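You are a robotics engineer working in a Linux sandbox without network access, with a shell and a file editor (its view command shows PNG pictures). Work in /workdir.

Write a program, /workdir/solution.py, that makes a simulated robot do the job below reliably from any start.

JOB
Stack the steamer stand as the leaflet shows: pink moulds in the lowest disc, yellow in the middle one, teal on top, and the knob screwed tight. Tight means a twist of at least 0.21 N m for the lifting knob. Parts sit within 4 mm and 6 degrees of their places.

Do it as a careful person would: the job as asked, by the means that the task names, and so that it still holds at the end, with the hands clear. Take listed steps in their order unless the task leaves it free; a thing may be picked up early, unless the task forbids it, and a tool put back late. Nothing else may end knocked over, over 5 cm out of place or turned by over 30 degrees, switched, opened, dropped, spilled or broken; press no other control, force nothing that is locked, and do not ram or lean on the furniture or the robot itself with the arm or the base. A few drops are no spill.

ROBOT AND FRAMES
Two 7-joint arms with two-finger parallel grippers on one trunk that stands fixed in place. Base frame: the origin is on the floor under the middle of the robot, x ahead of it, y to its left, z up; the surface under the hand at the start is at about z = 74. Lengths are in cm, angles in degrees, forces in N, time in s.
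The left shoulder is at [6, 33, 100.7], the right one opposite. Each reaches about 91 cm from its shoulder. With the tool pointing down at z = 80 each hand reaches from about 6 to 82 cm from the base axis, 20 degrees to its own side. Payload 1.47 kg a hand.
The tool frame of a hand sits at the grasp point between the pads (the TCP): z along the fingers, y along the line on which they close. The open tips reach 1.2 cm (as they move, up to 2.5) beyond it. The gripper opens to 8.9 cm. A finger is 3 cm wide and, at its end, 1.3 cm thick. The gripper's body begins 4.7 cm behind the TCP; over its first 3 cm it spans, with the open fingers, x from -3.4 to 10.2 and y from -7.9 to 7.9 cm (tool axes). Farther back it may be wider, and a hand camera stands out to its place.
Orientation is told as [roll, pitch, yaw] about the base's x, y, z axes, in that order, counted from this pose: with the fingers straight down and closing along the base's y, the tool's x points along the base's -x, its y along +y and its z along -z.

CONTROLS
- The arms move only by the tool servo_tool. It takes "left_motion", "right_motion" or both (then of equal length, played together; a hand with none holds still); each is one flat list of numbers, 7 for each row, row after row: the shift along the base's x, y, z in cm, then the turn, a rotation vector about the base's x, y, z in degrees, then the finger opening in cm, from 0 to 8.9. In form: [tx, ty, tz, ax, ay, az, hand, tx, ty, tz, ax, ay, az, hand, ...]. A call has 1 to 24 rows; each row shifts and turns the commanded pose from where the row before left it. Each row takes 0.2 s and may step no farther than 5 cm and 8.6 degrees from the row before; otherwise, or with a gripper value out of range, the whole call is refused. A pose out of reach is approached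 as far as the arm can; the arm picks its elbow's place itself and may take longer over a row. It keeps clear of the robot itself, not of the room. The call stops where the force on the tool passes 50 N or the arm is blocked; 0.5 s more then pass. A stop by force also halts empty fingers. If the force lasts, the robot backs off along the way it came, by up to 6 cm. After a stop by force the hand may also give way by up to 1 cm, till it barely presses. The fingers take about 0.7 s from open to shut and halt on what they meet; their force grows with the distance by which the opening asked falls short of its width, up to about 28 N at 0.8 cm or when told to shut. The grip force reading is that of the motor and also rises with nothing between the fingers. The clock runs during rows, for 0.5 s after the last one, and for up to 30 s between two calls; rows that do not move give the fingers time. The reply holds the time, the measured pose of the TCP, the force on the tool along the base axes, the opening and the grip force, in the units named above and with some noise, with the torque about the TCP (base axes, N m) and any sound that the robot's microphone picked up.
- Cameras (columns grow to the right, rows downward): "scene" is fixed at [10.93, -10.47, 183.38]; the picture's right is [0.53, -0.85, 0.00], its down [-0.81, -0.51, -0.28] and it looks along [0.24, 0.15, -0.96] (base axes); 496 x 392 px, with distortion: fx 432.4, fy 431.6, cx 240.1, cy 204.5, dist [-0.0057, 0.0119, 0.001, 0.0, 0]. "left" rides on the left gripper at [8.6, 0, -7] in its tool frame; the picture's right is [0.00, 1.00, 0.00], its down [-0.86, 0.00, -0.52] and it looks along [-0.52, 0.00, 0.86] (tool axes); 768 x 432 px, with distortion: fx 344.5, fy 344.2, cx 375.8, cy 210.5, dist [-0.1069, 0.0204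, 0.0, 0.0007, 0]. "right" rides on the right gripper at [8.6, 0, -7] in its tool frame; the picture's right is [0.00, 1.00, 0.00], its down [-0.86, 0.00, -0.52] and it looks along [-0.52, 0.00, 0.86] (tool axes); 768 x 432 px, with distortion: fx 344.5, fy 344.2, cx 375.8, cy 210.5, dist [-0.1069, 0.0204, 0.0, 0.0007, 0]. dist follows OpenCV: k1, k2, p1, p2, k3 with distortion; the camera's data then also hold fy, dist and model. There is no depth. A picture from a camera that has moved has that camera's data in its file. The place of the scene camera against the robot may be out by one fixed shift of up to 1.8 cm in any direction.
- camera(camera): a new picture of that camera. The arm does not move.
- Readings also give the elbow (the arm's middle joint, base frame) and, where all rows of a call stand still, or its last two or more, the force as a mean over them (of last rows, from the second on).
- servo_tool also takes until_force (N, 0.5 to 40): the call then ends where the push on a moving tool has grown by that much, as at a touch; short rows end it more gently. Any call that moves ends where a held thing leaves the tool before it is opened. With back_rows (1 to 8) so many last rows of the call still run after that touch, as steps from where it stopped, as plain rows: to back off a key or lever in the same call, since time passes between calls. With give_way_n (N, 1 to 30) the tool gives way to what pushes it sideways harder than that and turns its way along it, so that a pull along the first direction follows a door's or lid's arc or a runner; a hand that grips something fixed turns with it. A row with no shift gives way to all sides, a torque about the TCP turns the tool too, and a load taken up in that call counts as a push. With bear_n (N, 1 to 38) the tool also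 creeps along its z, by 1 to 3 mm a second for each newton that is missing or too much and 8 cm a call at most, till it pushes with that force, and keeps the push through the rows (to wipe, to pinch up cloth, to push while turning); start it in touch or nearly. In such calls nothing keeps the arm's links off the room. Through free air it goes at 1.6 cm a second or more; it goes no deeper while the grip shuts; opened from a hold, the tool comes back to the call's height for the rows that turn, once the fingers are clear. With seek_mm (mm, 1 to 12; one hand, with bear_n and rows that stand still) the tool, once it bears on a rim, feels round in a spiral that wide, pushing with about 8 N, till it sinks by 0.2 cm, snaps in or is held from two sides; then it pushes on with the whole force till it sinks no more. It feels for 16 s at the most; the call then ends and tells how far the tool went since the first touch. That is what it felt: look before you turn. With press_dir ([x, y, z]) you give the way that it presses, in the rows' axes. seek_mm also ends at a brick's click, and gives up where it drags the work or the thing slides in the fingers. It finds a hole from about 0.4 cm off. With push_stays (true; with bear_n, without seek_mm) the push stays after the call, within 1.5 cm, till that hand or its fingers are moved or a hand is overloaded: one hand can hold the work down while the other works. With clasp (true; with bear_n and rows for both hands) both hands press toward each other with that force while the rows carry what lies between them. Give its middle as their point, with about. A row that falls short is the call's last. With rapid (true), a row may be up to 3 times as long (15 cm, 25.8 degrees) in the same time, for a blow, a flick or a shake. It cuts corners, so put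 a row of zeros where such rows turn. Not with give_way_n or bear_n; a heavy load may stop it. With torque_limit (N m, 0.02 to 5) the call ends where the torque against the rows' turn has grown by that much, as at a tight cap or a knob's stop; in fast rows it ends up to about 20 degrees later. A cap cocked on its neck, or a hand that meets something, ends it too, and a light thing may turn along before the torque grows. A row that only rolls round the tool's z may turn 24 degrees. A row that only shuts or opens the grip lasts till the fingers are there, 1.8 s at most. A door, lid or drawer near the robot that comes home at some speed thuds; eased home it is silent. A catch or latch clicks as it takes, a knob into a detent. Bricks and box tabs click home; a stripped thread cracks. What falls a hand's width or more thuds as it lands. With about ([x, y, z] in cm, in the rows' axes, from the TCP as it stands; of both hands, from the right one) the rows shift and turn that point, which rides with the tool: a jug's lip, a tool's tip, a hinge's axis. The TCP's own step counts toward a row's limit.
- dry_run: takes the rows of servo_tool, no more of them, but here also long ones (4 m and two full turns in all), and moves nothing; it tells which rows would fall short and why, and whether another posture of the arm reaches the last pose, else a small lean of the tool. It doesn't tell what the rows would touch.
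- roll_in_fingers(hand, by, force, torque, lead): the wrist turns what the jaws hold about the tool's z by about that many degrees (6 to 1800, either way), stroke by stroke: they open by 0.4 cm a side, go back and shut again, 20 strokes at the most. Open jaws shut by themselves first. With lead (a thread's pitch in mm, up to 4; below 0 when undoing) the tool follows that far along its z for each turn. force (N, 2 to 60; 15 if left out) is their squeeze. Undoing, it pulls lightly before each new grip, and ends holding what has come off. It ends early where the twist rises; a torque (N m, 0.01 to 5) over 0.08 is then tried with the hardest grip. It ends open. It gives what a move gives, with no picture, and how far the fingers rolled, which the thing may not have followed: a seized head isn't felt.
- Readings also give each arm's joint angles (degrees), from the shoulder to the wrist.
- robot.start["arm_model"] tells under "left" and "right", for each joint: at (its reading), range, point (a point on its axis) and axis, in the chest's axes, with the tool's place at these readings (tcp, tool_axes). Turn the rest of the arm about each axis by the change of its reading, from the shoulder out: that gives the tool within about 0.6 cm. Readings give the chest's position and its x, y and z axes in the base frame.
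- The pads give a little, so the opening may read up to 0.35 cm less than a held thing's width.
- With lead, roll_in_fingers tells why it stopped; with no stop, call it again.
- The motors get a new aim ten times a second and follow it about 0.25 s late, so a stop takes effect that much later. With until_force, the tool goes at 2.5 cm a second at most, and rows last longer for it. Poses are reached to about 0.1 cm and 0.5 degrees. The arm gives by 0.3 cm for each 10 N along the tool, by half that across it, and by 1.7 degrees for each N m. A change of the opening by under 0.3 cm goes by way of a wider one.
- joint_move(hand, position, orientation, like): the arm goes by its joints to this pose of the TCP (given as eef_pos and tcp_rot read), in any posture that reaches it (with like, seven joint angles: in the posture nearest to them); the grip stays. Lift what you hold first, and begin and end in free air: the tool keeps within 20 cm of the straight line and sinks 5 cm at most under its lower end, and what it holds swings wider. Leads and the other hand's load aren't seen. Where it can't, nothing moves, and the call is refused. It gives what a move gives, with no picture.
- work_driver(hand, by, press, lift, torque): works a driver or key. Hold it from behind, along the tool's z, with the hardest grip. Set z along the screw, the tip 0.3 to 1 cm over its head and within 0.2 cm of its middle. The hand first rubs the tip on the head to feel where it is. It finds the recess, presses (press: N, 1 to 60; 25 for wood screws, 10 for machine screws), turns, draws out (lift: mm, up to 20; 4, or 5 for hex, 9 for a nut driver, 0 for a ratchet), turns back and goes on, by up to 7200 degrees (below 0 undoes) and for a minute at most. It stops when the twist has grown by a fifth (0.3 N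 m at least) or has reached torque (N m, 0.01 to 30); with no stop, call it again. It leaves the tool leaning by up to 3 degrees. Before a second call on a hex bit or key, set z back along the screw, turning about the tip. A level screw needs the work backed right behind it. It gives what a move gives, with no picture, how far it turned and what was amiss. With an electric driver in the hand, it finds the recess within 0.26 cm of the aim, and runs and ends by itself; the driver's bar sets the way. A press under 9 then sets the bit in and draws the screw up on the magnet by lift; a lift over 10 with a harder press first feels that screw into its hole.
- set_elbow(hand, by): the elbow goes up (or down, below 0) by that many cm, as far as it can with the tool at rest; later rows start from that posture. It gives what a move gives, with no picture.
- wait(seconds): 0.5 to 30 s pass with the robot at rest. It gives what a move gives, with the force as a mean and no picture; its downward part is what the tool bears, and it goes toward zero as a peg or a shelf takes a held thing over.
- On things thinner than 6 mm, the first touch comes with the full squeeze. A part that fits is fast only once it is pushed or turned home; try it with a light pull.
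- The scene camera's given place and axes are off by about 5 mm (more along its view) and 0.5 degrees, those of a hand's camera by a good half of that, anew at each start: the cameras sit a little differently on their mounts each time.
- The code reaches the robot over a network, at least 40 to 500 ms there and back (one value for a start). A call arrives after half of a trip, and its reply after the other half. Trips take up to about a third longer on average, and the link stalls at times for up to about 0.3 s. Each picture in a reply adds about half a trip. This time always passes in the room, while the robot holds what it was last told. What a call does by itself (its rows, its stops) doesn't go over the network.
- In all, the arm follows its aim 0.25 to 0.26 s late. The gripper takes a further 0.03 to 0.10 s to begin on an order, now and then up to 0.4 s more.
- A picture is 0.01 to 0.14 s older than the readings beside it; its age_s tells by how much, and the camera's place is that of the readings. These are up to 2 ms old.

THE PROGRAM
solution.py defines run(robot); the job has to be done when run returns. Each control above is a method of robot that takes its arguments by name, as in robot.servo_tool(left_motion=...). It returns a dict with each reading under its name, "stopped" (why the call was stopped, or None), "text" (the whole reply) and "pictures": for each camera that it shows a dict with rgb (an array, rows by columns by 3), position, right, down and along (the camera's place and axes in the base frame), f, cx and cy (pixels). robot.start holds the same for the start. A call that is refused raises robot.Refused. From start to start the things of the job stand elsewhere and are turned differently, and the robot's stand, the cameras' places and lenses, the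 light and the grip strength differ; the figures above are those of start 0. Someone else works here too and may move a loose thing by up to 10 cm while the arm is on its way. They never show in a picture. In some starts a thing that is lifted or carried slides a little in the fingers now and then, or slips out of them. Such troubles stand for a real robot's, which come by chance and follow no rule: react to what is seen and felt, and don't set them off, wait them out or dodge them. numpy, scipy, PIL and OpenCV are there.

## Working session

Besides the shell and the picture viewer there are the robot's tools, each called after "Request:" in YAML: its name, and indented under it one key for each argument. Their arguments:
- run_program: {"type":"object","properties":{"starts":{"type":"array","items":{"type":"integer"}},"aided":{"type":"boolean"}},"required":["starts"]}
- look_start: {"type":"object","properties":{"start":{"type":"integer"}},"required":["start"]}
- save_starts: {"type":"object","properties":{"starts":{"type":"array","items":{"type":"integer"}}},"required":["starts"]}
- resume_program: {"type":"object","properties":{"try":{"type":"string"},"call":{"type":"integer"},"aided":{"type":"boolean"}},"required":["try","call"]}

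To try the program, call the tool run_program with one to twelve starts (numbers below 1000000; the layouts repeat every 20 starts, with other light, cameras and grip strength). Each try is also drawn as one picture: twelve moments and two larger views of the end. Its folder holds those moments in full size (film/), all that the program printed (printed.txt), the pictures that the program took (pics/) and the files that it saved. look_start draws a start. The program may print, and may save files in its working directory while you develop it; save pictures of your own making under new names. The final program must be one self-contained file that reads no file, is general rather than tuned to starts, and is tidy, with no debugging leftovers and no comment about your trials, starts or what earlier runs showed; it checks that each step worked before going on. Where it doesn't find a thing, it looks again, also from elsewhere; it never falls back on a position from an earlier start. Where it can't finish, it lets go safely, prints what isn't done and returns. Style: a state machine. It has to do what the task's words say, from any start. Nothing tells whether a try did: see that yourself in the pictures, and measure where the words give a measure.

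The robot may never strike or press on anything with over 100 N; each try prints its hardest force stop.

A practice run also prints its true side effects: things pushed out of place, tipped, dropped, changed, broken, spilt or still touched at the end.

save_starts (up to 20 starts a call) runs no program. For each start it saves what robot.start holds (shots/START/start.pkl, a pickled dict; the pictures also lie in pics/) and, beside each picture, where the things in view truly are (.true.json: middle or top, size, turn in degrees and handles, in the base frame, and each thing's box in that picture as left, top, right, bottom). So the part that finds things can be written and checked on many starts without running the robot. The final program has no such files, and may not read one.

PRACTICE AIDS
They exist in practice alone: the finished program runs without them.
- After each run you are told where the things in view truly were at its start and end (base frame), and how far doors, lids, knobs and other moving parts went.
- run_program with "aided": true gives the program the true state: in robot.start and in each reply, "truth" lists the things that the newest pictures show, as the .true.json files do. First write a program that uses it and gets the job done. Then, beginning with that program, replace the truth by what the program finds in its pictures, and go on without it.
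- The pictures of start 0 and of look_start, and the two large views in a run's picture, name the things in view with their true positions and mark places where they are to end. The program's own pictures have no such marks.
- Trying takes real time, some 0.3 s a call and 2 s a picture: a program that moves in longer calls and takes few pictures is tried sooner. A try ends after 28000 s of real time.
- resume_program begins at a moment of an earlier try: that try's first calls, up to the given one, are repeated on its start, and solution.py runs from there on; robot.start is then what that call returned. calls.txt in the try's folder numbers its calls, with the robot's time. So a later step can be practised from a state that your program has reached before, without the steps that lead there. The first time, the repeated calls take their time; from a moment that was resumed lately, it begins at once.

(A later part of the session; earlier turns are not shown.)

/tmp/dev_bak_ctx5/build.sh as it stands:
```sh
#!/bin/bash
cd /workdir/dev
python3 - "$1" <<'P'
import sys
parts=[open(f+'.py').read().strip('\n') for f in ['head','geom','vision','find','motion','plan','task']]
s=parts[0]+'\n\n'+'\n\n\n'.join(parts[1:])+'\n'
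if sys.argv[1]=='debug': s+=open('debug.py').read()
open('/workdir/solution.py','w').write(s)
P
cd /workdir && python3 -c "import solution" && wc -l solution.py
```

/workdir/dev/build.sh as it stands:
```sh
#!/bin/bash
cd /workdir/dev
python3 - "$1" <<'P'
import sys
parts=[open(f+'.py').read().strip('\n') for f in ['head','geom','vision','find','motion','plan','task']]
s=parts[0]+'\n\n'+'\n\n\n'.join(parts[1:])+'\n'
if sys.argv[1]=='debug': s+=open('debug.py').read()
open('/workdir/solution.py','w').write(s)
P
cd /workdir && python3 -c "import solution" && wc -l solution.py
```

```bash
cd /workdir; cat dev/plan.py; cat dev/debug.py dev/x7.py
```

```text
# ---------------------------------------------------------------- the stack

ANY_YAW = tuple(range(0, 360, 15))
Target = namedtuple("Target", "place yaws hole on_stack")


class Stack:
    """The stand and what is on it so far. Tier 0 is the stand's own plate."""

    def __init__(self, pose):
        self.centre, self.turns = pose[:2, 3], [bearing(pose[:3, 0])]
        self.filled, self.sleeves = [set()], 0

    @property
    def top(self):
        return len(self.turns) - 1

    def pose(self, tier):
        return pose_at((*self.centre, PLATE_Z + tier * TIER_H), turn(self.turns[tier] * UP))

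    def shape(self, tier, without=None):
        return plate_shape(self.filled[tier] - {without}, self.sleeves > tier, ROD_H - tier * TIER_H)

    def blockers(self, lowest=0):
        return [(self.pose(tier), self.shape(tier).solids) for tier in range(lowest, self.top + 1)]

    def moulds(self):
        """The moulds in the top tier."""
        return [Part(COLOURS[self.top], self.pose(self.top) @ pose_at(hole_place(hole))) for hole in self.filled[-1]]

    def covers(self, place):
        return apart(place, self.centre) < PLATE_R

    def points(self, rod=True, moulds=True):
        """Points on the stack, for keeping the hand clear."""
        parts = [Part("disc", self.pose(tier)) for tier in range(self.top + 1)] + self.moulds() * moulds
        heights = np.arange(ROD_TOP, PLATE_Z, -1.0) if rod else []
        return np.vstack([part.points() for part in parts] + [ring(ROD_R, z, 6) + (*self.centre, 0) for z in heights])

    def needs(self):
        """The kind of part that the leaflet asks for next."""
        if len(self.filled[-1]) < 4:
            return COLOURS[self.top]
        if self.top == len(COLOURS) - 1:
            return "knob"
        return "disc" if self.sleeves > self.top else "sleeve"

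    def lacks(self):
        """How many more parts of that kind the stand takes."""
        return {"knob": 1, "disc": 2 - self.top, "sleeve": 2 - self.top}.get(self.needs(), 4 - len(self.filled[-1]))

    def proper_turn(self, tier):
        """Each disc is turned an eighth against the plate below it."""
        return self.turns[0] + 45.0 * tier

    def misturn(self, tier):
        return wrap(self.turns[tier] - self.proper_turn(tier), 90)

    def out_of_line(self):
        """Whether the top disc has to be turned now; while it is being filled, placing a mould may still set it right."""
        return abs(self.misturn(self.top)) > (3.0 if len(self.filled[-1]) == 4 else 6.0)

    def target(self, hole=None):
        """Where the next part's foot belongs, and the yaws of the tool that suit it."""
        plate = self.pose(self.top)
        if hole is None:
            return Target(carry(plate, UP * (TIER_H if self.sleeves > self.top else HUB_H)), ANY_YAW, None, True)
        outward = self.turns[-1] + 90 * hole
        return Target(carry(plate, hole_place(hole)), (outward, outward + 180), hole, True)

    def targets(self):
        return [self.target(hole) for hole in range(4) if hole not in self.filled[-1]] or [self.target()]

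    def add(self, part, hole):
        if part.kind == "disc":
            self.turns.append(bearing(part.pose[:3, 0]))
            self.filled.append(set())
        elif part.kind == "sleeve":
            self.sleeves += 1
        elif hole is not None:
            self.filled[-1].add(hole)

    def note_filled_holes(self, view, blockers):
        """Note the holes of the top tier in which a picture plainly shows a mould that is not yet on record."""
        for hole in set(range(4)) - self.filled[-1]:
            seat = pose_at(self.target(hole).place)
            fit = fit_near(view, MOULD, seat, FLAT, blockers, 0.4)
            if (fit.quality > 0.7 and fit.share > 0.6 and np.linalg.norm((fit.pose - seat)[:3, 3]) < 0.45
                    and mould_colour(view, fit.pose, blockers) == COLOURS[self.top]):
                self.filled[-1].add(hole)

    def note_emptied_holes(self, view):
        """Strike off the moulds of the top tier whose holes a picture plainly shows bare."""
        for hole in list(self.filled[-1]):
            seat, others = pose_at(self.target(hole).place), [(self.pose(self.top), self.shape(self.top, hole).solids[1:])]
            fit = fit_near(view, MOULD, seat, FLAT, others, 0.4)
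            if fit.quality < 0.4 and fit.share > 0.6 and refine(view, BARE_HOLE, seat, FLAT / 10, others).quality > 0.45:
                print(f"A {COLOURS[self.top]} mould has left its hole.")
                self.filled[-1].remove(hole)

    def locate(self, view, blockers=()):
        """Measure the top tier anew; if it has been moved, the tiers below have gone with it."""
        shape, pose = self.shape(self.top), self.pose(self.top)
        fit = fit_near(view, shape, pose, SEATED, blockers, 0.8, SMALL_TURNS)
        if fit.quality < 0.6:
            others = [fit_near(view, shape, guess, SEATED, blockers, 0.6, SMALL_TURNS)
                      for guess in likely_plates(view, shape, pose[2, 3], 6, 360) if apart(guess[:3, 3], self.centre) < 15]
            fit = max([fit] + [other for other in others if other.quality > 0.55 and other.share > 0.35], key=quality_of)
        if fit.quality < 0.5 or fit.share < 0.2:
            return False
        turned = wrap(bearing(fit.pose[:3, 0]) - self.turns[-1])
        for tier in range(self.top + 1) if apart(fit.pose[:2, 3], self.centre) > 1 else [self.top]:
            self.turns[tier] += turned
        self.centre = fit.pose[:2, 3]
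        return True


# ---------------------------------------------------------------- choosing grasps

# The width between the pads; above the part's foot, the middle of the pads' contact, the finger tips
# and the lowest that a tip's corner may come; the tool's leans; the tilt from which it falls on its foot.
Hold = namedtuple("Hold", "width middle tips lowest leans safe_tilt")
LEANS = (0, -10, 10, -20, 20, 30, 40, 50)
HOLDS = {"sleeve": Hold(3.3, 2.3, 1.6, 1.0, LEANS, 33), "knob": Hold(3.1, 2.3, 1.5, 1.0, LEANS, 13),
         "disc": Hold(3.3, 1.05, 0.55, 0.5, LEANS[:5], 30),
         **{colour: Hold(5.3, 2.55, 1.9, 1.5, LEANS[:6], 33) for colour in COLOURS}}
PITCHES = range(-30, 61, 5)
PLAY, SQUEEZE = 1.5, 0.78
HOVER = 6.5
Choice = namedtuple("Choice", "cost aim width")
NO_CHOICE = Choice(math.inf, None, 0.0)


def cost_of(option):
    return option.cost


def width_of(held):
    """How wide a part in the tool's frame is between the pads: across its wall, or from end to end."""
    return KINDS[held.kind].height if abs(held.pose[1, 2]) > 0.7 else HOLDS[held.kind].width


def in_hand(part, aim):
    """The part in the tool's frame, once the fingers have closed on it and drawn it to their middle."""
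    held = part.moved(np.linalg.inv(tool_pose(aim)))
    return held.moved(pose_at((0.0, -held.middle[1], 0.0)))


def nominal_grip(kind, lean):
    """The pose in the tool frame of an upright part that is gripped with the tool leaning by so much."""
    hold, slope = HOLDS[kind], math.radians(lean)
    beyond = min(hold.middle - hold.tips, (hold.middle - hold.lowest - 1.5 * abs(math.sin(slope))) / math.cos(slope))
    tool = tool_pose([0, 0, hold.middle, 0, lean, 0])
    return np.linalg.inv(tool @ pose_at((0, 0, beyond - tip_reach(hold.width))))


def tilt_cost(held, pitch):
    """A cost for how far from upright a held part would be put down at this pitch."""
    tilt = held.moved(tool_pose([0, 0, 0, 0, pitch, 0])).tilt
    return 0.1 * tilt + 10 * (tilt > HOLDS[held.kind].safe_tilt) + 0.02 * abs(pitch)


def upright_picks(part, lean):
    tool = np.linalg.inv(nominal_grip(part.kind, lean))
    aims = [aim_of(part.pose @ spun(yaw - bearing(part.pose[:3, 0])) @ tool) for yaw in ANY_YAW]
    return [Choice(0.0, aim, HOLDS[part.kind].width) for aim in aims]


def fallen_picks(part, lean):
    """Grips across a fallen part's wall, to stand it up, and by its ends, to fetch it out of a tight spot."""
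    axis, wall, slope = part.pose[:3, 2], part.shape.walls[0], math.radians(lean)
    step = 15 if axis[2] < -0.98 else 90 if abs(axis[2]) < 0.25 else 180
    for yaw in bearing(axis) + np.arange(0, 360, step):
        by_ends = abs(heading(yaw + 90) @ axis) > 0.7
        aim = np.r_[part.middle if by_ends else carry(part.pose, (wall.z0 + wall.z1) / 2 * UP), 0, lean, yaw]
        width, height = width_of(in_hand(part, aim)), aim[2] - part.hull()[:, 2].min()
        beyond = min((height - 0.4 - 1.55 * abs(math.sin(slope))) / math.cos(slope), 0.7)
        aim = backed(aim, tip_reach(width) - beyond)
        if beyond > -0.3:
            yield Choice(min(tilt_cost(in_hand(part, aim), pitch) for pitch in PITCHES) + 5 * by_ends, aim, width)


def set_downs(held, place):
    """Aims that bring the held part down on the place, upright or so that it may fall on its foot."""
    for pitch in PITCHES:
        part, cost = held.moved(tool_pose([0, 0, 0, 0, pitch, 0])), tilt_cost(held, pitch)
        touch = np.r_[part.middle[:2], part.hull()[:, 2].min()]
        for yaw in ANY_YAW:
            yield Choice(cost, np.r_[place - turn(yaw * UP) @ touch, 0, pitch, yaw], width_of(held))


def best_of(arm, choices, way_in, obstacles, near_yaw, bound):
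    """The choice that, with its way in, keeps best within reach and clear of the obstacles, if it costs under the bound."""
    best = NO_CHOICE
    for cost, aim, width in sorted(choices, key=cost_of):
        if cost > bound:
            break
        aim = arm.wound(aim)
        cost += max(arm.strain(aim), arm.strain(way_in(aim))) + 0.006 * abs(aim[5] - near_yaw)
        if cost < bound:
            gap = min(arm.room(at, width + PLAY, obstacles) for at in (aim, way_in(aim)))
            cost += 3 * max(1.5 - gap, 0) ** 2 + 0.3 * max(3 - gap, 0) if gap > 0.1 else math.inf
        if cost < bound:
            best, bound = Choice(cost, aim, width), cost
    return best


def best_pick(arm, part, lean, obstacles, near_yaw, bound=math.inf, window=180):
    choices = [choice for choice in (fallen_picks if part.fallen else upright_picks)(part, lean)
               if abs(wrap(choice.aim[5] - near_yaw)) <= window]
    return best_of(arm, choices, lambda aim: backed(aim, HOVER), obstacles, near_yaw, bound)


def above_rod(aim, centre):
    """The aim, raised if need be so that the palm stays off the top of the rod."""
    tool = tool_pose(aim)
    depth = carry(np.linalg.inv(tool), (*centre, ROD_TOP))[2]
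    return aim + RAISE * max(-PALM + 0.45 - depth, 0) / -tool[2, 2]


def best_place(arm, held, target, obstacles, near_yaw, bound=math.inf):
    if target.on_stack:
        aims = [holding_aim(held.pose, target.place, yaw) for yaw in target.yaws]
        aims = [above_rod(aim, target.place[:2]) for aim in aims] if target.hole is None else aims
        choices = [Choice(0.0, aim, width_of(held)) for aim in aims]
    else:
        choices = set_downs(held, target.place)
    return best_of(arm, choices, lambda aim: raised_to(aim, TRAVEL_Z), obstacles, near_yaw, bound)


# ---- debug only
import pickle, time
np.set_printoptions(precision=2, suppress=True, linewidth=200)
_META = []
import builtins
say = builtins.print
def print(*a):
    with open("log.txt", "a") as f: say(*a, file=f)
_JOB = [None]
def _t(): return max(a.reply["time"] for a in _JOB[0].arms)
def _wrap_state(name):
    f = getattr(Job, name)
    def g(self):
        _JOB[0] = self; c = time.process_time(); n = len(_META)
        print(f"[{_t():.0f}] {name.upper()}")
        try: r = f(self)
        except Exception as e:
            import traceback
            if type(e).__name__ != "_Stop": print(traceback.format_exc())
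            raise
        if name == "plan" and self.errand and self.errand.arm and r is State.APPROACH:
            e = self.errand; print("   errand", e.arm.name, e.part.kind, e.part.place, "lean", e.lean, "cost %.1f" % e.cost, "hole", e.target.hole, e.target.place, "w %.0f" % e.arm.winding(e.pick.aim), "cpu %.1f" % (time.process_time() - c))
        if name in ("plan", "lost", "search", "approach") and any(p.fallen for p in self.parts): print("   fallen", *[f"{p.kind} {p.middle} axis {p.pose[:3, 2]} q{p.quality:.2f}" for p in self.parts if p.fallen])
        if name in ("carry", "aim") and self.arm.held and not self.target.on_stack: print("   goal", self.goal, "tilt %.0f" % self.arm.held.moved(tool_pose(self.goal)).tilt)
        if name == "calibrate": print("   mounts", [a.mount for a in self.arms], [(p.kind, p.place[:2].round(0).tolist()) for p in self.parts], None if self.leaflet is None else self.leaflet[:2, 3])
        if name in ("check", "grasp"):
            p = self.part; print("   part", p.kind, p.place, "tilt %.1f" % tilt_of(p.pose), "q %.2f" % p.quality, "misturn %.1f" % self.stack.misturn(self.stack.top), "open", self.arm.read("opening"), self.arm.read("gripper_force"))
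        if name in ("seat", "thread", "set_down", "feel_way"):
            a = self.arm; e = a.measured() - self.goal; print("   left", e, "F", a.read("force"), "j", a.read("joint angles").round(0), "w %.0f" % a.winding(a.aim))
        if r in (State.PLAN, State.SCREW):
            keep = {k: v for k, v in self.__dict__.items() if k in ("parts", "leaflet")}
            keep = {k: [(p.kind, p.pose, p.quality, p.fallen) for p in v] if isinstance(v, list) else v for k, v in keep.items()}
            keep.update(flats=self.flats, stack=self.stack and dict(self.stack.__dict__), mounts=[a.mount for a in self.arms], aims=[a.aim for a in self.arms], time=_t())
            pickle.dump(keep, open("model_%04d.pkl" % _t(), "wb"))
        return r
    setattr(Job, name, g)
for _s in State:
    if _s is not State.END: _wrap_state(_s.name.lower())
_look = Arm.look
def _look2(self):
    v = _look(self); j = _JOB[0]
    _META.append(dict(hand=self.name, tool=v.tool, opening=v.opening, mount=self.mount.copy(), time=_t(), held=self.held and (self.held.kind, self.held.pose.copy()),
                      stack=j.stack and pickle.loads(pickle.dumps(j.stack.__dict__)), leaflet=j.leaflet))
    pickle.dump(_META, open("meta.pkl", "wb")); print("   pic", len(_META) - 1)
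    return v
Arm.look = _look2
_play = Arm.play
def _play2(self, aims, **o):
    ok = _play(self, aims, **o); r = self.reply
    extra = [l for l in r["text"].split("\n") if not l.startswith(("left_", "right_", "chest", "time", "truth", "left joints", "right joints")) and l.strip()]
    if not ok or any("sound" in l or "heard" in l for l in extra): print("   !", self.name, self.measured(), "->", aims[-1], "F", self.read("force"), "o", self.read("opening"), "j", self.read("joint angles").round(0), " | ".join(extra)[:260])
    return ok
Arm.play = _play2
_glide = Arm.glide
def _glide2(self, goal, *a):
    errs = []; feel = self.feel
    def f(*b):
        ok = feel(*b); errs.append(((self.measured() - goal)[:3] * 100).round().astype(int).tolist()); return ok
    self.feel = f; ok = _glide(self, goal, *a); del self.feel
    print("   glide", ok, *errs); return ok
Arm.glide = _glide2
_elbow = Arm.raise_elbow
def _elbow2(self, *a):
    r = self.reply; e = self.read("elbow"); _elbow(self, *a)
    if r is not self.reply: print("   elbow", self.name, e, "->", self.read("elbow"), self.read("joint angles").round(0))
Arm.raise_elbow = _elbow2
_travel = Arm.travel
def _travel2(self, goal, obs):
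    ok = _travel(self, goal, obs)
    if not ok: print("   travel failed", self.name, self.aim, goal)
    return ok
Arm.travel = _travel2
_unwind = Arm.unwind
def _unwind2(self, goal, obs):
    j = self.read("joint angles").round(0); t = _t(); _unwind(self, goal, obs)
    print("   unwind", self.name, j, "->", self.read("joint angles").round(0), self.aim, "%.0f s" % (_t() - t))
Arm.unwind = _unwind2
_bear = Arm.bear
def _bear2(self, *a):
    p = self.measured(); _bear(self, *a); print("   bear", a, self.measured() - p, self.reply["text"].split("first touch:")[1:])
Arm.bear = _bear2
_locate = Stack.locate
def _locate2(self, view, blockers=()):
    ok = _locate(self, view, blockers); f = refine(view, self.shape(self.top), self.pose(self.top), LOOSE, blockers)
    print("   stack", ok, self.centre, np.array(self.turns), "q %.2f sh %.2f" % (f.quality, f.share), "dz %.2f tilt %.1f" % (f.pose[2, 3] - self.pose(self.top)[2, 3], tilt_of(f.pose))); return ok
Stack.locate = _locate2
_fit_held = fit_held
def fit_held(view, part):
    f = _fit_held(view, part); p = np.linalg.inv(view.tool) @ f.pose
    print("   held q %.2f" % f.quality, p[:3, 3], "d", p[:3, 3] - part.pose[:3, 3], "swing %.1f" % math.degrees(math.asin(p[0, 2]) - math.asin(part.pose[0, 2]))); return f
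_fit_mount = fit_mount
def fit_mount(s, shape):
    r = _fit_mount(s, shape); print("   mount", len(s), r[0], "misfit %.2f" % r[1]); return r
_run = run
def run(robot):
    roll = robot.roll_in_fingers
    class R:
        def __getattr__(self, k): return getattr(robot, k)
        def roll_in_fingers(self, **k):
            r = roll(**k); print("   roll", " | ".join(l for l in r["text"].split("\n") if not l.startswith(("chest", "truth", "left_" if k["hand"] == "right" else "right_")))); return r
    _run(R())

# ---- practice harness: injected drops
_carry0 = Job.carry
_seen = set()
def _carry(self):
    arm = self.arm
    key = (self.stack.needs(), self.stack.top, len(self.stack.filled[-1]))
    if not hasattr(self, "rng"): self.rng = np.random.default_rng(int(abs(self.stack.centre[0]) * 1e4))
    if key not in _seen and arm.holds() and self.choose_goal():
        _seen.add(key)
        if self.rng.random() < (0.28 if key[0] in COLOURS else 0.5):
            top = raised_to(arm.aim, TRAVEL_Z); way = (raised_to(self.goal, TRAVEL_Z) - top); way[3:] = 0
            way *= min(1, 2.5 / np.linalg.norm(way))
            if apart(self.other(arm).aim, top) < 42: self.park(self.other(arm))
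            if arm.move(top):
                grip = arm.opening; arm.opening = width_of(arm.held) + 0.8
                k = self.rng.random()
                arm.play([top + way * k * i for i in (0.3, 1, 2, 2.7, 3, 3, 3, 3)])
                arm.set_fingers(grip); self.robot.wait(seconds=2)
                print("DROP", key[0], arm.aim[:2])
    return _carry0(self)
Job.carry = _carry
```

```bash
cd /workdir; sed -n 1,330p dev/task.py
```

```text
# ---------------------------------------------------------------- the job

KNOB_TORQUE, KNOB_PITCH_MM, KNOB_ENTRY = 0.3, 1.0, 0.2
PATIENCE = 90
Errand = namedtuple("Errand", "cost arm part lean target pick")
NO_ERRAND = Errand(math.inf, None, None, 0, None, None)


class State(Enum):
    SURVEY = auto()
    FIND_STAND = auto()
    CALIBRATE = auto()
    PLAN = auto()
    SEARCH = auto()
    APPROACH = auto()
    GRASP = auto()
    CARRY = auto()
    AIM = auto()
    SEAT = auto()
    THREAD = auto()
    FEEL_WAY = auto()
    SET_DOWN = auto()
    RELEASE = auto()
    CHECK = auto()
    TURN_DISC = auto()
    TURN_STAND = auto()
    LOST = auto()
    SCREW = auto()
    GIVE_UP = auto()
    CLEAR = auto()
    END = auto()


class Job:
    """The state machine. Each state is the method of its name and returns the next state."""

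    def __init__(self, robot):
        self.robot = robot
        self.arms = [Arm(robot, "left", 1), Arm(robot, "right", -1)]
        self.uncalibrated = list(self.arms)
        self.survey_views, self.parts, self.flats = [], [], []
        self.leaflet = self.stack = self.errand = self.target = self.goal = self.part = None
        self.searched, self.setbacks, self.patience = 0, 0, PATIENCE
        self.begun = self.tight = False

    def run(self, state=State.SURVEY):
        while state is not State.END:
            self.patience -= 1
            if self.patience == 0:
                state = State.GIVE_UP
            try:
                state = getattr(self, state.name.lower())()
            except (self.robot.Refused, ValueError, ArithmeticError, LookupError, cv2.error) as error:
                print(f"{state.name} failed: {error!r}")
                state = {State.GIVE_UP: State.CLEAR, State.CLEAR: State.END}.get(state, State.GIVE_UP)

    # ------------------------------------------------------------ what is where

    def obstacles(self, without=None, rod=True, moulds=True):
        clouds = [part.points() for part in self.parts if part is not without]
        clouds += [leaflet_points(self.leaflet)] if self.leaflet is not None else []
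        clouds += [self.stack.points(rod, moulds)] if self.stack else []
        return np.vstack(clouds + [np.zeros((0, 3))])

    def fallen_parts(self, view, kind, blockers, upright, known):
        """Parts of this kind that lie anyhow on the table or on the top tier, where nothing upright is plain to see."""
        stack, found = self.stack, []
        known = [part for part in known if part.fallen and part.kind == kind]
        explained = [part for part in upright if part.quality > 0.7] + stack.moulds()

        def unexplained(place, on_stack):
            probe = Part(kind, pose_at(place - KINDS[kind].height / 2 * UP))
            return (stack.covers(place) == on_stack and on_table(self.leaflet, place)
                    and np.linalg.norm(place - view.eye) < 50 and view.sees(place[None], blockers)[0]
                    and not leaflet_hides(self.leaflet, view.eye, place)
                    and not any(probe.overlaps(part) for part in explained))

        plate = stack.pose(stack.top)[2, 3] + PLATE_H
        floors = [TABLE_Z + TRAY_FLOOR / 2] + [plate, plate + MOULD_H - MOULD_FOOT] * (kind != "disc")
        for floor in (floor for floor in floors if floor < view.eye[2] - 7):
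            found += find_fallen(view, kind, floor, blockers, lambda place: unexplained(place, floor >= plate), known)
        return [part for part in sorted(found, key=quality_of)
                if part.fallen or not any(part.overlaps(other) for other in upright)]

    def note_parts(self, view, blockers=()):
        """Bring the list of loose parts up to date with a picture."""
        blockers = [*blockers, *self.stack.blockers()]

        def in_sight(part):
            near = np.linalg.norm(part.place - view.eye) < 36 and not leaflet_hides(self.leaflet, view.eye, part.place)
            return view.sees(part.points(), blockers).mean() if near else 0.0

        known = [part for part in self.parts if in_sight(part) > 0.3]
        upright = [part for part in find_parts(view, self.leaflet, blockers, [part for part in known if not part.fallen])
                   if not (self.stack.covers(part.place) and part.place[2] < PLATE_Z - 0.5)]
        kinds = {part.kind for part in known if part.fallen}
        self.parts = [part for part in self.parts if in_sight(part) < 0.9]
        self.merge(upright)
        if self.misses_one():
            self.stack.note_filled_holes(view, blockers)
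        for kind in kinds | ({self.stack.needs()} if self.misses_one() else set()):
            self.merge(self.fallen_parts(view, kind, blockers, upright, known))

    def merge(self, found):
        for part in found:
            rivals = [old for old in self.parts if old.overlaps(part)]
            if part.kind == "disc" or all(old.kind != "disc" for old in rivals):
                self.parts = [old for old in self.parts if old not in rivals] + [part]

    def misses_one(self):
        """Whether a part of the kind that comes next is unaccounted for, other than by a doubtful sighting."""
        parts = [part for part in self.parts + [self.arm.held] if part and part.kind == self.stack.needs()]
        return self.begun and sum(part.quality > 0.6 for part in parts) < self.stack.lacks()

    def go(self, arm, goal):
        """Send a hand somewhere, with the other one out of its way."""
        other = self.other(arm)
        if apart(other.aim, goal) < HANDS_APART + WRIST_BACK or other.aim[1] * other.side < 20:
            self.park(other)
        self.arm, obstacles = arm, self.obstacles()
        arrived = arm.travel(goal, obstacles)
        if arm.cramped():
            arm.unwind(goal, obstacles)
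            arrived = arm.travel(goal, obstacles)
        return arrived

    def other(self, arm):
        return self.arms[arm is self.arms[0]]

    def park(self, arm):
        return arm.travel(arm.aim_at(arm.home, np.clip(arm.winding(arm.aim), -140, 140)), self.obstacles())

    def lookout(self, arm, point, winding):
        """An aim high over the point, or as near to that as the arm reaches."""
        away = np.subtract(point[:2], arm.shoulder[:2])
        place = arm.shoulder[:2] + away * min(1.0, 63.0 / np.linalg.norm(away))
        return arm.aim_at((*place, TRAVEL_Z + 1), winding)

    # ------------------------------------------------------------ getting to know the table

    def survey(self):
        for arm in self.arms:
            for ahead, aside, z, pitch in ((28.0, 3.0, 104.0, 0.0), (48.0, 5.0, 100.0, -10.0)):
                goal = arm.aim_at(np.r_[arm.shoulder[:2] + (ahead, aside * arm.side), z], -155.0, pitch)
                if arm.move(goal):
                    arm.raise_elbow()
                self.survey_views.append((arm, arm.look()))
            arm.move(arm.aim_at(arm.home + 3 * UP, -140.0))
        self.leaflet = find_leaflet([view for _, view in self.survey_views])
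        return State.FIND_STAND if self.leaflet is not None else State.GIVE_UP

    def find_stand(self):
        """Look for the stand with a free hand, from several places round where it is likely to be."""
        worker = self.arm
        arm = self.other(worker) if worker.held else worker
        middle = self.stack.centre if self.stack else carry(self.leaflet, (-24.0, 0.0, 0.0))[:2]
        for (x, y), winding in itertools.product(((0, 0), (-4, 12), (-4, -12), (-12, 0)), (-130, 0, 130)):
            if not self.go(arm, self.lookout(arm, middle + (x, y), winding) + 3 * RAISE):
                continue
            view = arm.look()
            if self.uncalibrated and (fit := find_bare_stand(view)):
                self.stack = Stack(fit.pose)
                return State.CALIBRATE
            if not self.uncalibrated and self.stack.locate(view):
                self.arm = worker
                return State.CARRY if worker.held else State.PLAN
        self.arm = worker
        return State.GIVE_UP

    def calibrate(self):
        """Find how a camera sits on its hand, from pictures of the stand taken from four sides."""
        arm, sightings = self.uncalibrated[0], []
        for winding in (-135, -45, 45, 135):
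            if self.go(arm, self.lookout(arm, self.stack.centre, winding)):
                view = arm.look()
                if fit := find_bare_stand(view):
                    sightings.append((view, fit))
                    self.stack = Stack(fit.pose)
        if len(sightings) < 3:
            return State.FIND_STAND
        mount, misfit = fit_mount(sightings, self.stack.shape(0))
        if misfit > 1.0:
            return State.CALIBRATE
        arm.mount = mount
        self.stack.locate(sightings[-1][0])
        self.survey_views += [(arm, view) for view, _ in sightings]
        self.uncalibrated.remove(arm)
        if self.uncalibrated:
            return State.CALIBRATE
        for arm, view in self.survey_views:
            view.remount(arm.mount)
        leaflet = find_leaflet([view for _, view in self.survey_views[:4]])
        self.leaflet = self.leaflet if leaflet is None else leaflet
        for _, view in self.survey_views[::-1]:
            self.note_parts(view)
        corners = np.array([self.stack.centre] + [part.place[:2] for part in self.parts])
        self.flats = [(place, MOULD_R) for place in flat_places([view for _, view in self.survey_views], corners)]
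        self.begun = True
        return State.PLAN

    def search(self):
        """Look over the table from the next of many places."""
        spots = list(itertools.product((-140, 140, 0), ((30, 0), (55, 8), (42, -22), (40, 20), (62, 0)), self.arms))
        winding, (ahead, aside), arm = spots[self.searched % len(spots)]
        self.searched += 1
        if self.go(arm, self.lookout(arm, arm.shoulder[:2] + (ahead, aside * arm.side), winding) + 4 * RAISE):
            self.note_parts(arm.look())
        return State.PLAN

    # ------------------------------------------------------------ choosing what to do next

    def best_errand(self, part, target):
        """The cheapest way for either hand to take an upright part to the target."""
        best, around_pick = NO_ERRAND, self.obstacles(part)
        around_place = self.obstacles(part, rod=target.hole is not None or not target.on_stack)
        leans = (0,) if part.kind == "knob" and target.on_stack else HOLDS[part.kind].leans
        for lean, arm in itertools.product(leans, self.arms):
            crossing = max(-arm.side * (part.place[1] - self.stack.centre[1]), 0)
            cost = 0.05 * abs(lean) + 0.5 * (arm is not self.arm) + 0.2 * crossing
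            if cost < best.cost and apart(part.place, arm.shoulder) < 72 + 0.45 * abs(lean):
                held = Part(part.kind, nominal_grip(part.kind, lean))
                place = best_place(arm, held, target, around_place, arm.aim_at(target.place, 0)[5], best.cost - cost)
                if place is not NO_CHOICE:
                    pick = best_pick(arm, part, lean, around_pick, place.aim[5], best.cost - cost - place.cost)
                    best = min(best, Errand(cost + place.cost + pick.cost, arm, part, lean, target, pick), key=cost_of)
        return best

    def room_at(self, place, kind, without=None):
        """The gap that a part of this kind would leave to its neighbours at a place on the table."""
        gaps = [apart(place, part.middle) - part.radius for part in self.parts if part is not without]
        return min(gaps + [apart(place, self.stack.centre) - PLATE_R]) - KINDS[kind].radius

    def free_spots(self, kind, without=None):
        """Flat places within easy reach that have room for the part, the roomiest first and none close to another."""
        places = [place for place, radius in self.flats if radius > KINDS[kind].radius - 0.2
                  and min(apart(place, arm.shoulder) for arm in self.arms) < 65]
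        spots = []
        for place in sorted(places, key=lambda place: -self.room_at(place, kind, without)):
            if self.room_at(place, kind, without) > 0.8 and all(apart(place, spot.place) > 6 for spot in spots):
                spots.append(Target(place, ANY_YAW, None, False))
        return spots[:16]

    def direct_errand(self, parts):
        """Share the parts out among the targets, and begin so that the disc stays in balance."""
        targets, filled = self.stack.targets(), self.stack.filled[-1]
        errands = [[self.best_errand(part, target) for target in targets] for part in parts]
        rows, columns = linear_sum_assignment([[min(errand.cost, 1e3) for errand in row] for row in errands])

        def urgency(errand):
            balances = errand.target is not None and errand.target.hole is not None and (errand.target.hole + 2) % 4 in filled
            return errand.cost - 100 * balances

        return min((errands[row][column] for row, column in zip(rows, columns)), key=urgency)

    def relay_errand(self, part):
        """Take a part that no hand can bring to the stack to a free spot from which one can."""
        best = NO_ERRAND
        for spot in self.free_spots(part.kind, part):
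            there = Part(part.kind, pose_at(spot.place))
            onward = min(self.best_errand(there, target).cost for target in self.stack.targets())
            if onward < best.cost:
                errand = self.best_errand(part, spot)
                best = min(best, errand._replace(cost=errand.cost + onward), key=cost_of)
        return best

    def righting_errand(self, part):
        """Take a fallen part to a free spot and put it down as nearly upright as can be."""
        best, obstacles = NO_ERRAND, self.obstacles(part)
        picks = [Errand(pick.cost, arm, part, lean, None, pick) for arm in self.arms for lean in PITCHES[::2]
                 for pick in [best_pick(arm, part, lean, obstacles, arm.aim_at(part.place, 0)[5])]]
        for errand, spot in itertools.product(sorted(picks, key=cost_of)[:4], self.free_spots(part.kind, part)):
            cost = errand.cost + 0.3 * max(5 - self.room_at(spot.place, part.kind, part), 0)
            if cost < best.cost:
                aim = errand.pick.aim
                place = best_place(errand.arm, in_hand(part, aim), spot, obstacles, aim[5], best.cost - cost)
                best = min(best, errand._replace(cost=cost + place.cost, target=spot), key=cost_of)
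        return best

    def clearing_errand(self, wedged):
        """Take an upright part that stands in the way of another one to a free spot."""
        neighbours = [part for part in self.parts if part is not wedged and not part.fallen
                      and apart(part.middle, wedged.middle) < part.radius + wedged.radius + 2.5]
        errands = [self.best_errand(part, spot) for part in neighbours for spot in self.free_spots(part.kind)[:6]]
        return min([NO_ERRAND, *errands], key=cost_of)

    def holes_in_reach(self, angle=0.0):
        """How many empty holes of the stand's own plate a hand could fill, were the stand turned by so much."""
        stack, kind = copy.deepcopy(self.stack), COLOURS[0]
        stack.turns[0] += angle
        obstacles = np.vstack([leaflet_points(self.leaflet), stack.points()])
        grips = [(arm, Part(kind, nominal_grip(kind, lean))) for lean in HOLDS[kind].leans for arm in self.arms]
        return sum(any(best_place(arm, held, target, obstacles, 0) is not NO_CHOICE for arm, held in grips)
                   for target in stack.targets())

    def plan(self):
        if self.stack.out_of_line():
            return State.TURN_DISC
        if self.stack.needs() == COLOURS[0] and not self.holes_in_reach():
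            return State.TURN_STAND
        parts = [part for part in self.parts if part.kind == self.stack.needs()]
        parts = [part for part in parts if self.stack.covers(part.middle)] or parts
        upright = [part for part in parts if not part.fallen]
        self.errand = self.direct_errand(upright) if upright else NO_ERRAND
        if self.errand.cost > 12:
            detours = [self.righting_errand(part) if part.fallen else self.relay_errand(part) for part in parts]
            self.errand = min([self.errand, *detours], key=cost_of)
        if self.errand.cost == math.inf:
            self.errand = min([NO_ERRAND, *map(self.clearing_errand, parts)], key=cost_of)
        return State.APPROACH if self.errand.cost < math.inf else State.SEARCH

    # ------------------------------------------------------------ picking up

    def approach(self):
        """Hover over the part and see exactly where it is now."""
        arm, part, pick = self.errand.arm, self.errand.part, self.errand.pick
        arm.opening = pick.width + PLAY
        if not self.go(arm, backed(pick.aim, HOVER)):
            arm.failed_aims.append(pick.aim)
            return State.PLAN
        self.note_parts(arm.look())
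        self.parts = [other for other in self.parts if other is not part]
        for self.part in self.parts:
            if self.part.kind == part.kind and self.part.fallen == part.fallen and apart(self.part.middle, part.middle) < 2:
                return State.GRASP
        print(f"The {part.kind} part is not as it was seen; looking for it again.")
        arm.failed_aims.append(pick.aim)
        return State.PLAN

    def grasp(self):
```

```bash
cd /workdir; sed -n 330,660p dev/task.py
```

```text
    def grasp(self):
        arm, part = self.arm, self.part
        _, aim, width = best_pick(arm, part, self.errand.lean, self.obstacles(part), arm.aim[5],
                                  self.errand.pick.cost + 8, 20 if part.fallen else 50)
        if width != self.errand.pick.width or abs(aim[5] - arm.aim[5]) > 50:
            arm.failed_aims.append(self.errand.pick.aim)
            return State.PLAN
        way_in = backed(aim, 1.0) - aim
        if arm.move(backed(aim, HOVER)):
            arm.glide(aim, 2.2, 5.0, 0.5, way_in)
        if (arm.measured() - aim) @ way_in < 0.5:
            arm.set_fingers(width - SQUEEZE)
        if not (arm.holds() and abs(arm.read("opening") - width) < 0.6):
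            print(f"No good grip on the {part.kind} part; trying again.")
            arm.failed_aims.append(aim)
            arm.set_fingers(width + PLAY)
            arm.move(backed(arm.aim, HOVER))
            return State.PLAN
        arm.held, self.target, self.setbacks = in_hand(part, arm.measured()), self.errand.target, 0
        self.parts.remove(part)
        if tilt_of(part.pose) < 1 and not self.stack.covers(part.place):
            self.flats.append((part.place, part.radius))
        arm.move(arm.aim + 3.5 * RAISE, row_shift=1.5)
        return State.CARRY

    # ------------------------------------------------------------ carrying and putting down

    def held_blockers(self, view):
        held = self.arm.held
        return [held.moved(view.tool).blocker] if held else []

    def see_held(self, view):
        fit = fit_held(view, self.arm.held)
        if fit.quality > 0.45:
            self.arm.held.pose = np.linalg.inv(view.tool) @ fit.pose

    def goal_for(self, target, bound):
        """The best aim for putting the held part on the target."""
        arm, held = self.arm, self.arm.held
        if held.kind == "knob" and target.on_stack and (np.abs(held.pose[:2, 3]).max() > 0.4 or held.pose[2, 2] > -0.997):
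            return NO_CHOICE
        if held.kind == "disc" and target.on_stack:
            turned = bearing((tool_pose(holding_aim(held.pose, target.place, 0)) @ held.pose)[:3, 0])
            target = target._replace(yaws=[self.stack.proper_turn(self.stack.top + 1) - turned + 90 * k for k in range(4)])
        obstacles = self.obstacles(rod=target.hole is not None or not target.on_stack)
        return best_place(arm, held, target, obstacles, arm.aim[5], bound)

    def choose_goal(self):
        """Keep to the target if the held part can be put there; else take another hole, or a free spot for a new grip."""
        kind = self.arm.held.kind
        if not self.target.on_stack:
            groups = [[self.target] * (self.room_at(self.target.place, kind) > 0.4), self.free_spots(kind)]
        elif self.setbacks < 2:
            groups = [[self.stack.target(self.target.hole)], self.stack.targets(), self.free_spots(kind)]
        else:
            groups = [self.free_spots(kind), self.stack.targets()]
        for targets in groups:
            best = NO_CHOICE
            for target in targets:
                if (choice := self.goal_for(target, best.cost)) is not NO_CHOICE:
                    best, self.target, self.goal = choice, target, choice.aim
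            if best is not NO_CHOICE:
                return True
        return False

    def carry(self):
        arm = self.arm
        if not arm.holds():
            return State.LOST
        if not self.choose_goal():
            return State.GIVE_UP
        above = raised_to(self.goal, TRAVEL_Z)
        if arm.held.kind == "disc":
            beside = [above + np.r_[17.0 * heading(above[5] + side), 0, 0, 0] for side in (-90, 90)]
            above = min(beside, key=lambda aim: arm.stretch(aim) + 3 * max(abs(arm.winding(aim)) - 150, 0)
                        + 10 * max(3 - clearance(aim, arm.opening, self.obstacles(), arm.held), 0))
        if self.go(arm, above) and arm.holds():
            return State.AIM
        arm.failed_aims += [self.goal] * arm.holds()
        return State.CARRY

    def aim(self):
        """See the part in the fingers and its place in one picture."""
        arm, before = self.arm, self.goal
        view = arm.look()
        self.see_held(view)
        if not self.target.on_stack:
            self.note_parts(view, self.held_blockers(view))
        elif not self.stack.locate(view, self.held_blockers(view)):
            return State.FIND_STAND
        if not self.choose_goal() or apart(self.goal, before) > 2.5 or abs(self.goal[5] - before[5]) > 20:
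            return State.CARRY
        return State.SET_DOWN if not self.target.on_stack else State.THREAD if self.target.hole is None else State.SEAT

    def with_foot_at(self, z):
        """The goal, raised so that the held part's foot is at this height."""
        return raised_to(self.goal, self.goal[2] + z - carry(tool_pose(self.goal), self.arm.held.place)[2])

    def close_in(self, hover):
        """Come down to an aim over the goal, look again and correct the goal."""
        arm, before = self.arm, self.goal
        if not (arm.move(raised_to(self.goal, arm.aim[2])) and arm.move(hover, row_shift=3.0)):
            return False
        self.see_held(view := arm.look())
        if arm.held.kind != "disc" and self.target.on_stack and not self.stack.locate(view, self.held_blockers(view)):
            return False
        if not self.choose_goal() or apart(self.goal, before) > 1.5 or np.abs(self.goal - before)[3:].max() > 10:
            return False
        return arm.move(np.r_[self.goal[:2], arm.aim[2], self.goal[3:]])

    def back_off(self, why):
        print(f"The {self.arm.held.kind} part {why}; lifting it and trying again.")
        self.setbacks += 1
        self.arm.failed_aims.append(self.goal)
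        self.arm.move(raised_to(self.arm.aim, TRAVEL_Z), row_shift=2.0)
        return State.CARRY

    def height_left(self):
        return self.arm.measured()[2] - self.goal[2]

    def swing(self, angle):
        """Turn the hand about the rod, and with it the top tier."""
        arm, start, centre = self.arm, self.arm.aim, np.r_[self.stack.centre, 0.0]
        arm.move(np.r_[centre + turn(angle * UP) @ (start[:3] - centre), start[3:5], start[5] + angle])
        self.stack.turns[-1] += arm.aim[5] - start[5]

    def seat(self):
        """Lower a mould into its hole."""
        if not self.close_in(self.goal + 3.2 * RAISE):
            return self.back_off("is not over its hole")
        self.arm.glide(self.goal + 0.08 * RAISE, 0.9, 4.0, 0.3)
        if self.height_left() > 0.45 or not self.arm.holds():
            return self.back_off("did not go into its hole")
        if abs(self.stack.misturn(self.stack.top)) > 1.5:
            self.swing(-np.clip(self.stack.misturn(self.stack.top), -8, 8))
        return State.RELEASE

    def foot_on_rod(self):
        """How low a part's foot is once nothing but its seat can stop it."""
        return ROD_TOP - (KNOB_ENTRY if self.arm.held.kind == "knob" else THREAD_H + 0.6)

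    def thread(self):
        """Lower a sleeve, a disc or the knob onto the end of the rod."""
        if not self.close_in(self.with_foot_at(ROD_TOP + 1.9)):
            return self.back_off("is not over the rod")
        self.arm.glide(self.with_foot_at(ROD_TOP - THREAD_H - 0.8), 0.6, 4.0, 0.15)
        if self.arm.held.kind == "knob":
            self.arm.bear(4.0)
        return State.FEEL_WAY

    def feel_way(self):
        """Where the part bears on the rod's end or on the step under the thread, feel for the way on."""
        arm = self.arm
        for seek_mm in (0, 3, 0, 3, 0, 5, 0):
            if not arm.holds():
                return State.LOST
            self.see_held(view := arm.look())
            if carry(view.tool, arm.held.place)[2] < self.foot_on_rod():
                break
            arm.bear(5.0, seek_mm)
        else:
            return self.back_off("did not go onto the rod")
        if arm.held.kind != "knob" and self.height_left() > 0.2:
            arm.glide(np.r_[arm.aim[:2], self.goal[2] + 0.08, arm.aim[3:]], 2.2, 10.0, 0.4)
        return State.RELEASE

    def set_down(self):
        """Stand the part on a free spot, to be picked up anew."""
        if not self.close_in(self.goal + 2.0 * RAISE):
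            return self.back_off("is not over a free spot")
        self.arm.glide(self.goal - 0.6 * RAISE, 1.0, 3.0, 0.15)
        return State.RELEASE

    def release(self):
        arm = self.arm
        held, arm.held = arm.held, None
        self.part = held.moved(tool_pose(arm.measured()))
        arm.set_fingers(width_of(held) + PLAY)
        arm.move(arm.aim + 2 * RAISE, row_shift=1.0)
        if self.target.on_stack:
            arm.move(raised_to(arm.aim, max(arm.aim[2] + 4.5, ROD_TOP + 3.5)))
            return State.CHECK
        if self.part.tilt < HOLDS[held.kind].safe_tilt:
            self.part = Part(held.kind, pose_at(self.target.place, turn(bearing(self.part.pose[:3, 0]) * UP)))
        self.parts.append(self.part)
        return State.PLAN

    def see_placed(self, view):
        """The part that was just let go, as the picture shows it at its place or askew near it."""
        part, stack = self.part, self.stack
        pose = pose_at((*part.place[:2], self.target.place[2]), turn(bearing(part.pose[:3, 0]) * UP))
        shape = plate_shape(rod=ROD_TOP - pose[2, 3]) if part.kind == "disc" else part.shape
        blockers, yaws = ([], SMALL_TURNS) if part.kind == "disc" else (stack.blockers(stack.top), (0,))
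        fits = [fit_near(view, shape, pose, LOOSE, blockers, 0.4, yaws, (0.0, 0.35, 0.7))]
        if fits[0].quality < 0.6 and self.target.hole is None:
            fits += [fit_near(view, shape, pose_at(z * UP) @ pose, LOOSE, blockers, 0.4, yaws, (-0.3, 0.0, 0.3))
                     for z in np.arange(1.0, ROD_TOP - pose[2, 3], 0.9)]
        elif fits[0].quality < 0.6:
            fits += [fit_near(view, shape, nudged(pose, np.r_[UP, lean * heading(way)]), LOOSE, blockers, 1.6, yaws, (-0.5, 0.0, 0.5))
                     for lean in (8, 20, 32) for way in range(0, 360, 45)]
        fit = max(fits, key=quality_of)
        return Part(part.kind, fit.pose, fit.quality) if fit.quality > 0.5 else None

    def check(self):
        """See that the part sits in its place; if it doesn't seem to, look from other sides as well."""
        arm, kind, askew = self.arm, self.part.kind, []
        for winding in (None, -100, 100):
            if winding is not None and not self.go(arm, self.lookout(arm, self.target.place, winding)):
                continue
            part = self.see_placed(view := arm.look())
            if part is None:
                continue
            above = part.place[2] - self.target.place[2]
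            if abs(above) > (1.2 if kind == "knob" else 0.5) or tilt_of(part.pose) > 6:
                askew.append(part)
                continue
            self.part = part
            if kind == "knob":
                return State.CLEAR if self.tight and above < 0.4 else State.SCREW
            self.stack.add(part, self.target.hole)
            print(f"Placed: {kind}.")
            self.searched, self.patience, arm.failed_aims = 0, PATIENCE, []
            if not self.stack.locate(view):
                return State.FIND_STAND
            self.stack.note_emptied_holes(view)
            return State.PLAN
        print(f"The {kind} part does not sit in its place.")
        self.parts += sorted(askew, key=quality_of)[-1:]
        return State.PLAN

    def twist(self, arm, aim, width, angle, lift=0.0):
        """Grip the stack at an aim, turn its top tier about the rod, and see how it stands then."""
        arm.opening = width + PLAY
        if self.go(arm, raised_to(aim, TRAVEL_Z)) and arm.move(aim + 4 * RAISE) and arm.glide(aim, 1.4, 4.0, 0.35):
            arm.set_fingers(max(width - SQUEEZE, 0.0))
            arm.move(arm.aim + lift * RAISE)
            self.swing(angle)
            arm.move(arm.aim - lift * RAISE, row_shift=0.2)
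            arm.set_fingers(width + PLAY)
        else:
            arm.failed_aims.append(aim)
        arm.move(raised_to(arm.aim, TRAVEL_Z), row_shift=2.0)
        return State.PLAN if self.stack.locate(arm.look()) else State.FIND_STAND

    def turn_disc(self):
        """Bring the top disc into line: turn it by one of its moulds, or by its hub while it has none."""
        stack = self.stack
        kind = COLOURS[stack.top] if stack.filled[-1] else "disc"
        targets = [stack.target(hole) for hole in stack.filled[-1]]
        targets = targets or [Target(stack.pose(stack.top)[:3, 3], ANY_YAW, None, True)]
        obstacles = self.obstacles(rod=kind != "disc", moulds=False)
        choices = [(best_place(arm, Part(kind, nominal_grip(kind, lean)), target, obstacles, arm.aim[5]), arm)
                   for arm in self.arms for target in targets for lean in (0, 20)]
        (_, aim, width), arm = min(choices, key=lambda choice: choice[0].cost + 2 * (choice[1] is not self.arm))
        if aim is None:
            return State.GIVE_UP
        return self.twist(arm, aim, width, -np.clip(stack.misturn(stack.top), -15, 15))

    def turn_stand(self):
        """Turn the stand by its rod, so that holes which are too far off or too close to the leaflet come round."""
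        angle = max((25, -25, 50, -50, 90, -90, 135, -135, 180), key=self.holes_in_reach)
        arm = min(self.arms, key=lambda arm: apart(arm.shoulder, self.stack.centre))
        if not self.go(arm, self.lookout(arm, self.stack.centre, 0)) or not self.stack.locate(arm.look()):
            return State.FIND_STAND
        aim = arm.aim_at((*self.stack.centre, ROD_TOP - 1.0), -arm.side * angle / 2)
        return self.twist(arm, aim, 2 * ROD_R, angle, 0.5)

    def lost(self):
        """The part has left the fingers: see where it has landed."""
        arm = self.arm
        print(f"The {arm.held.kind} part has slipped out; looking for it.")
        if self.target.on_stack and apart(carry(tool_pose(arm.aim), arm.held.place), self.target.place) < 1.5:
            return State.RELEASE
        arm.held = None
        arm.move(raised_to(arm.aim, TRAVEL_Z))
        arm.set_fingers(WIDE_OPEN)
        self.note_parts(arm.look())
        return State.PLAN

    # ------------------------------------------------------------ finishing

    def screw(self):
        """Centre the hand on the knob and roll the knob in the fingers till it is tight."""
        arm, above = self.arm, self.arm.aim
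        aim = holding_aim(nominal_grip("knob", 0), self.part.place, arm.aim_at(self.part.place, 0)[5])
        self.tight = False
        if arm.move(raised_to(aim, above[2])) and arm.glide(aim, 1.4, 4.0, 0.35):
            for _ in range(4):
                why = arm.roll(1800, KNOB_TORQUE, KNOB_PITCH_MM)
                if why:
                    self.tight = "rose to the torque" in why
                    break
        arm.set_fingers(HOLDS["knob"].width + PLAY)
        arm.move(raised_to(arm.aim, above[2]), row_shift=1.5)
        return State.CHECK

    def give_up(self):
        """Put down what is in the hand, on a free spot if there is one, and tell what is left to do."""
        print(f"Not done: stopped at the {self.stack.needs() + ' part' if self.stack else 'stand'}.")
        arm = self.arm
        if arm.held:
            self.target = Target(np.r_[self.stack.centre, TABLE_Z], ANY_YAW, None, False)
            if self.choose_goal():
                self.go(arm, self.goal + 2.0 * RAISE)
            lowest = arm.held.moved(tool_pose(arm.aim)).hull()[:, 2].min()
            arm.glide(arm.aim + (TABLE_Z - 0.5 - lowest) * RAISE, 3.0, 4.0, 0.3)
            self.release()
        return State.CLEAR

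    def clear(self):
        for arm in self.arms:
            self.park(arm)
        return State.END


def run(robot):
    Job(robot).run()
```

```bash
cd /workdir; dev/build.sh debug && cat dev/x7.py >> solution.py && cp solution.py dev/sol_034.py
```

```text
1999 solution.py
```

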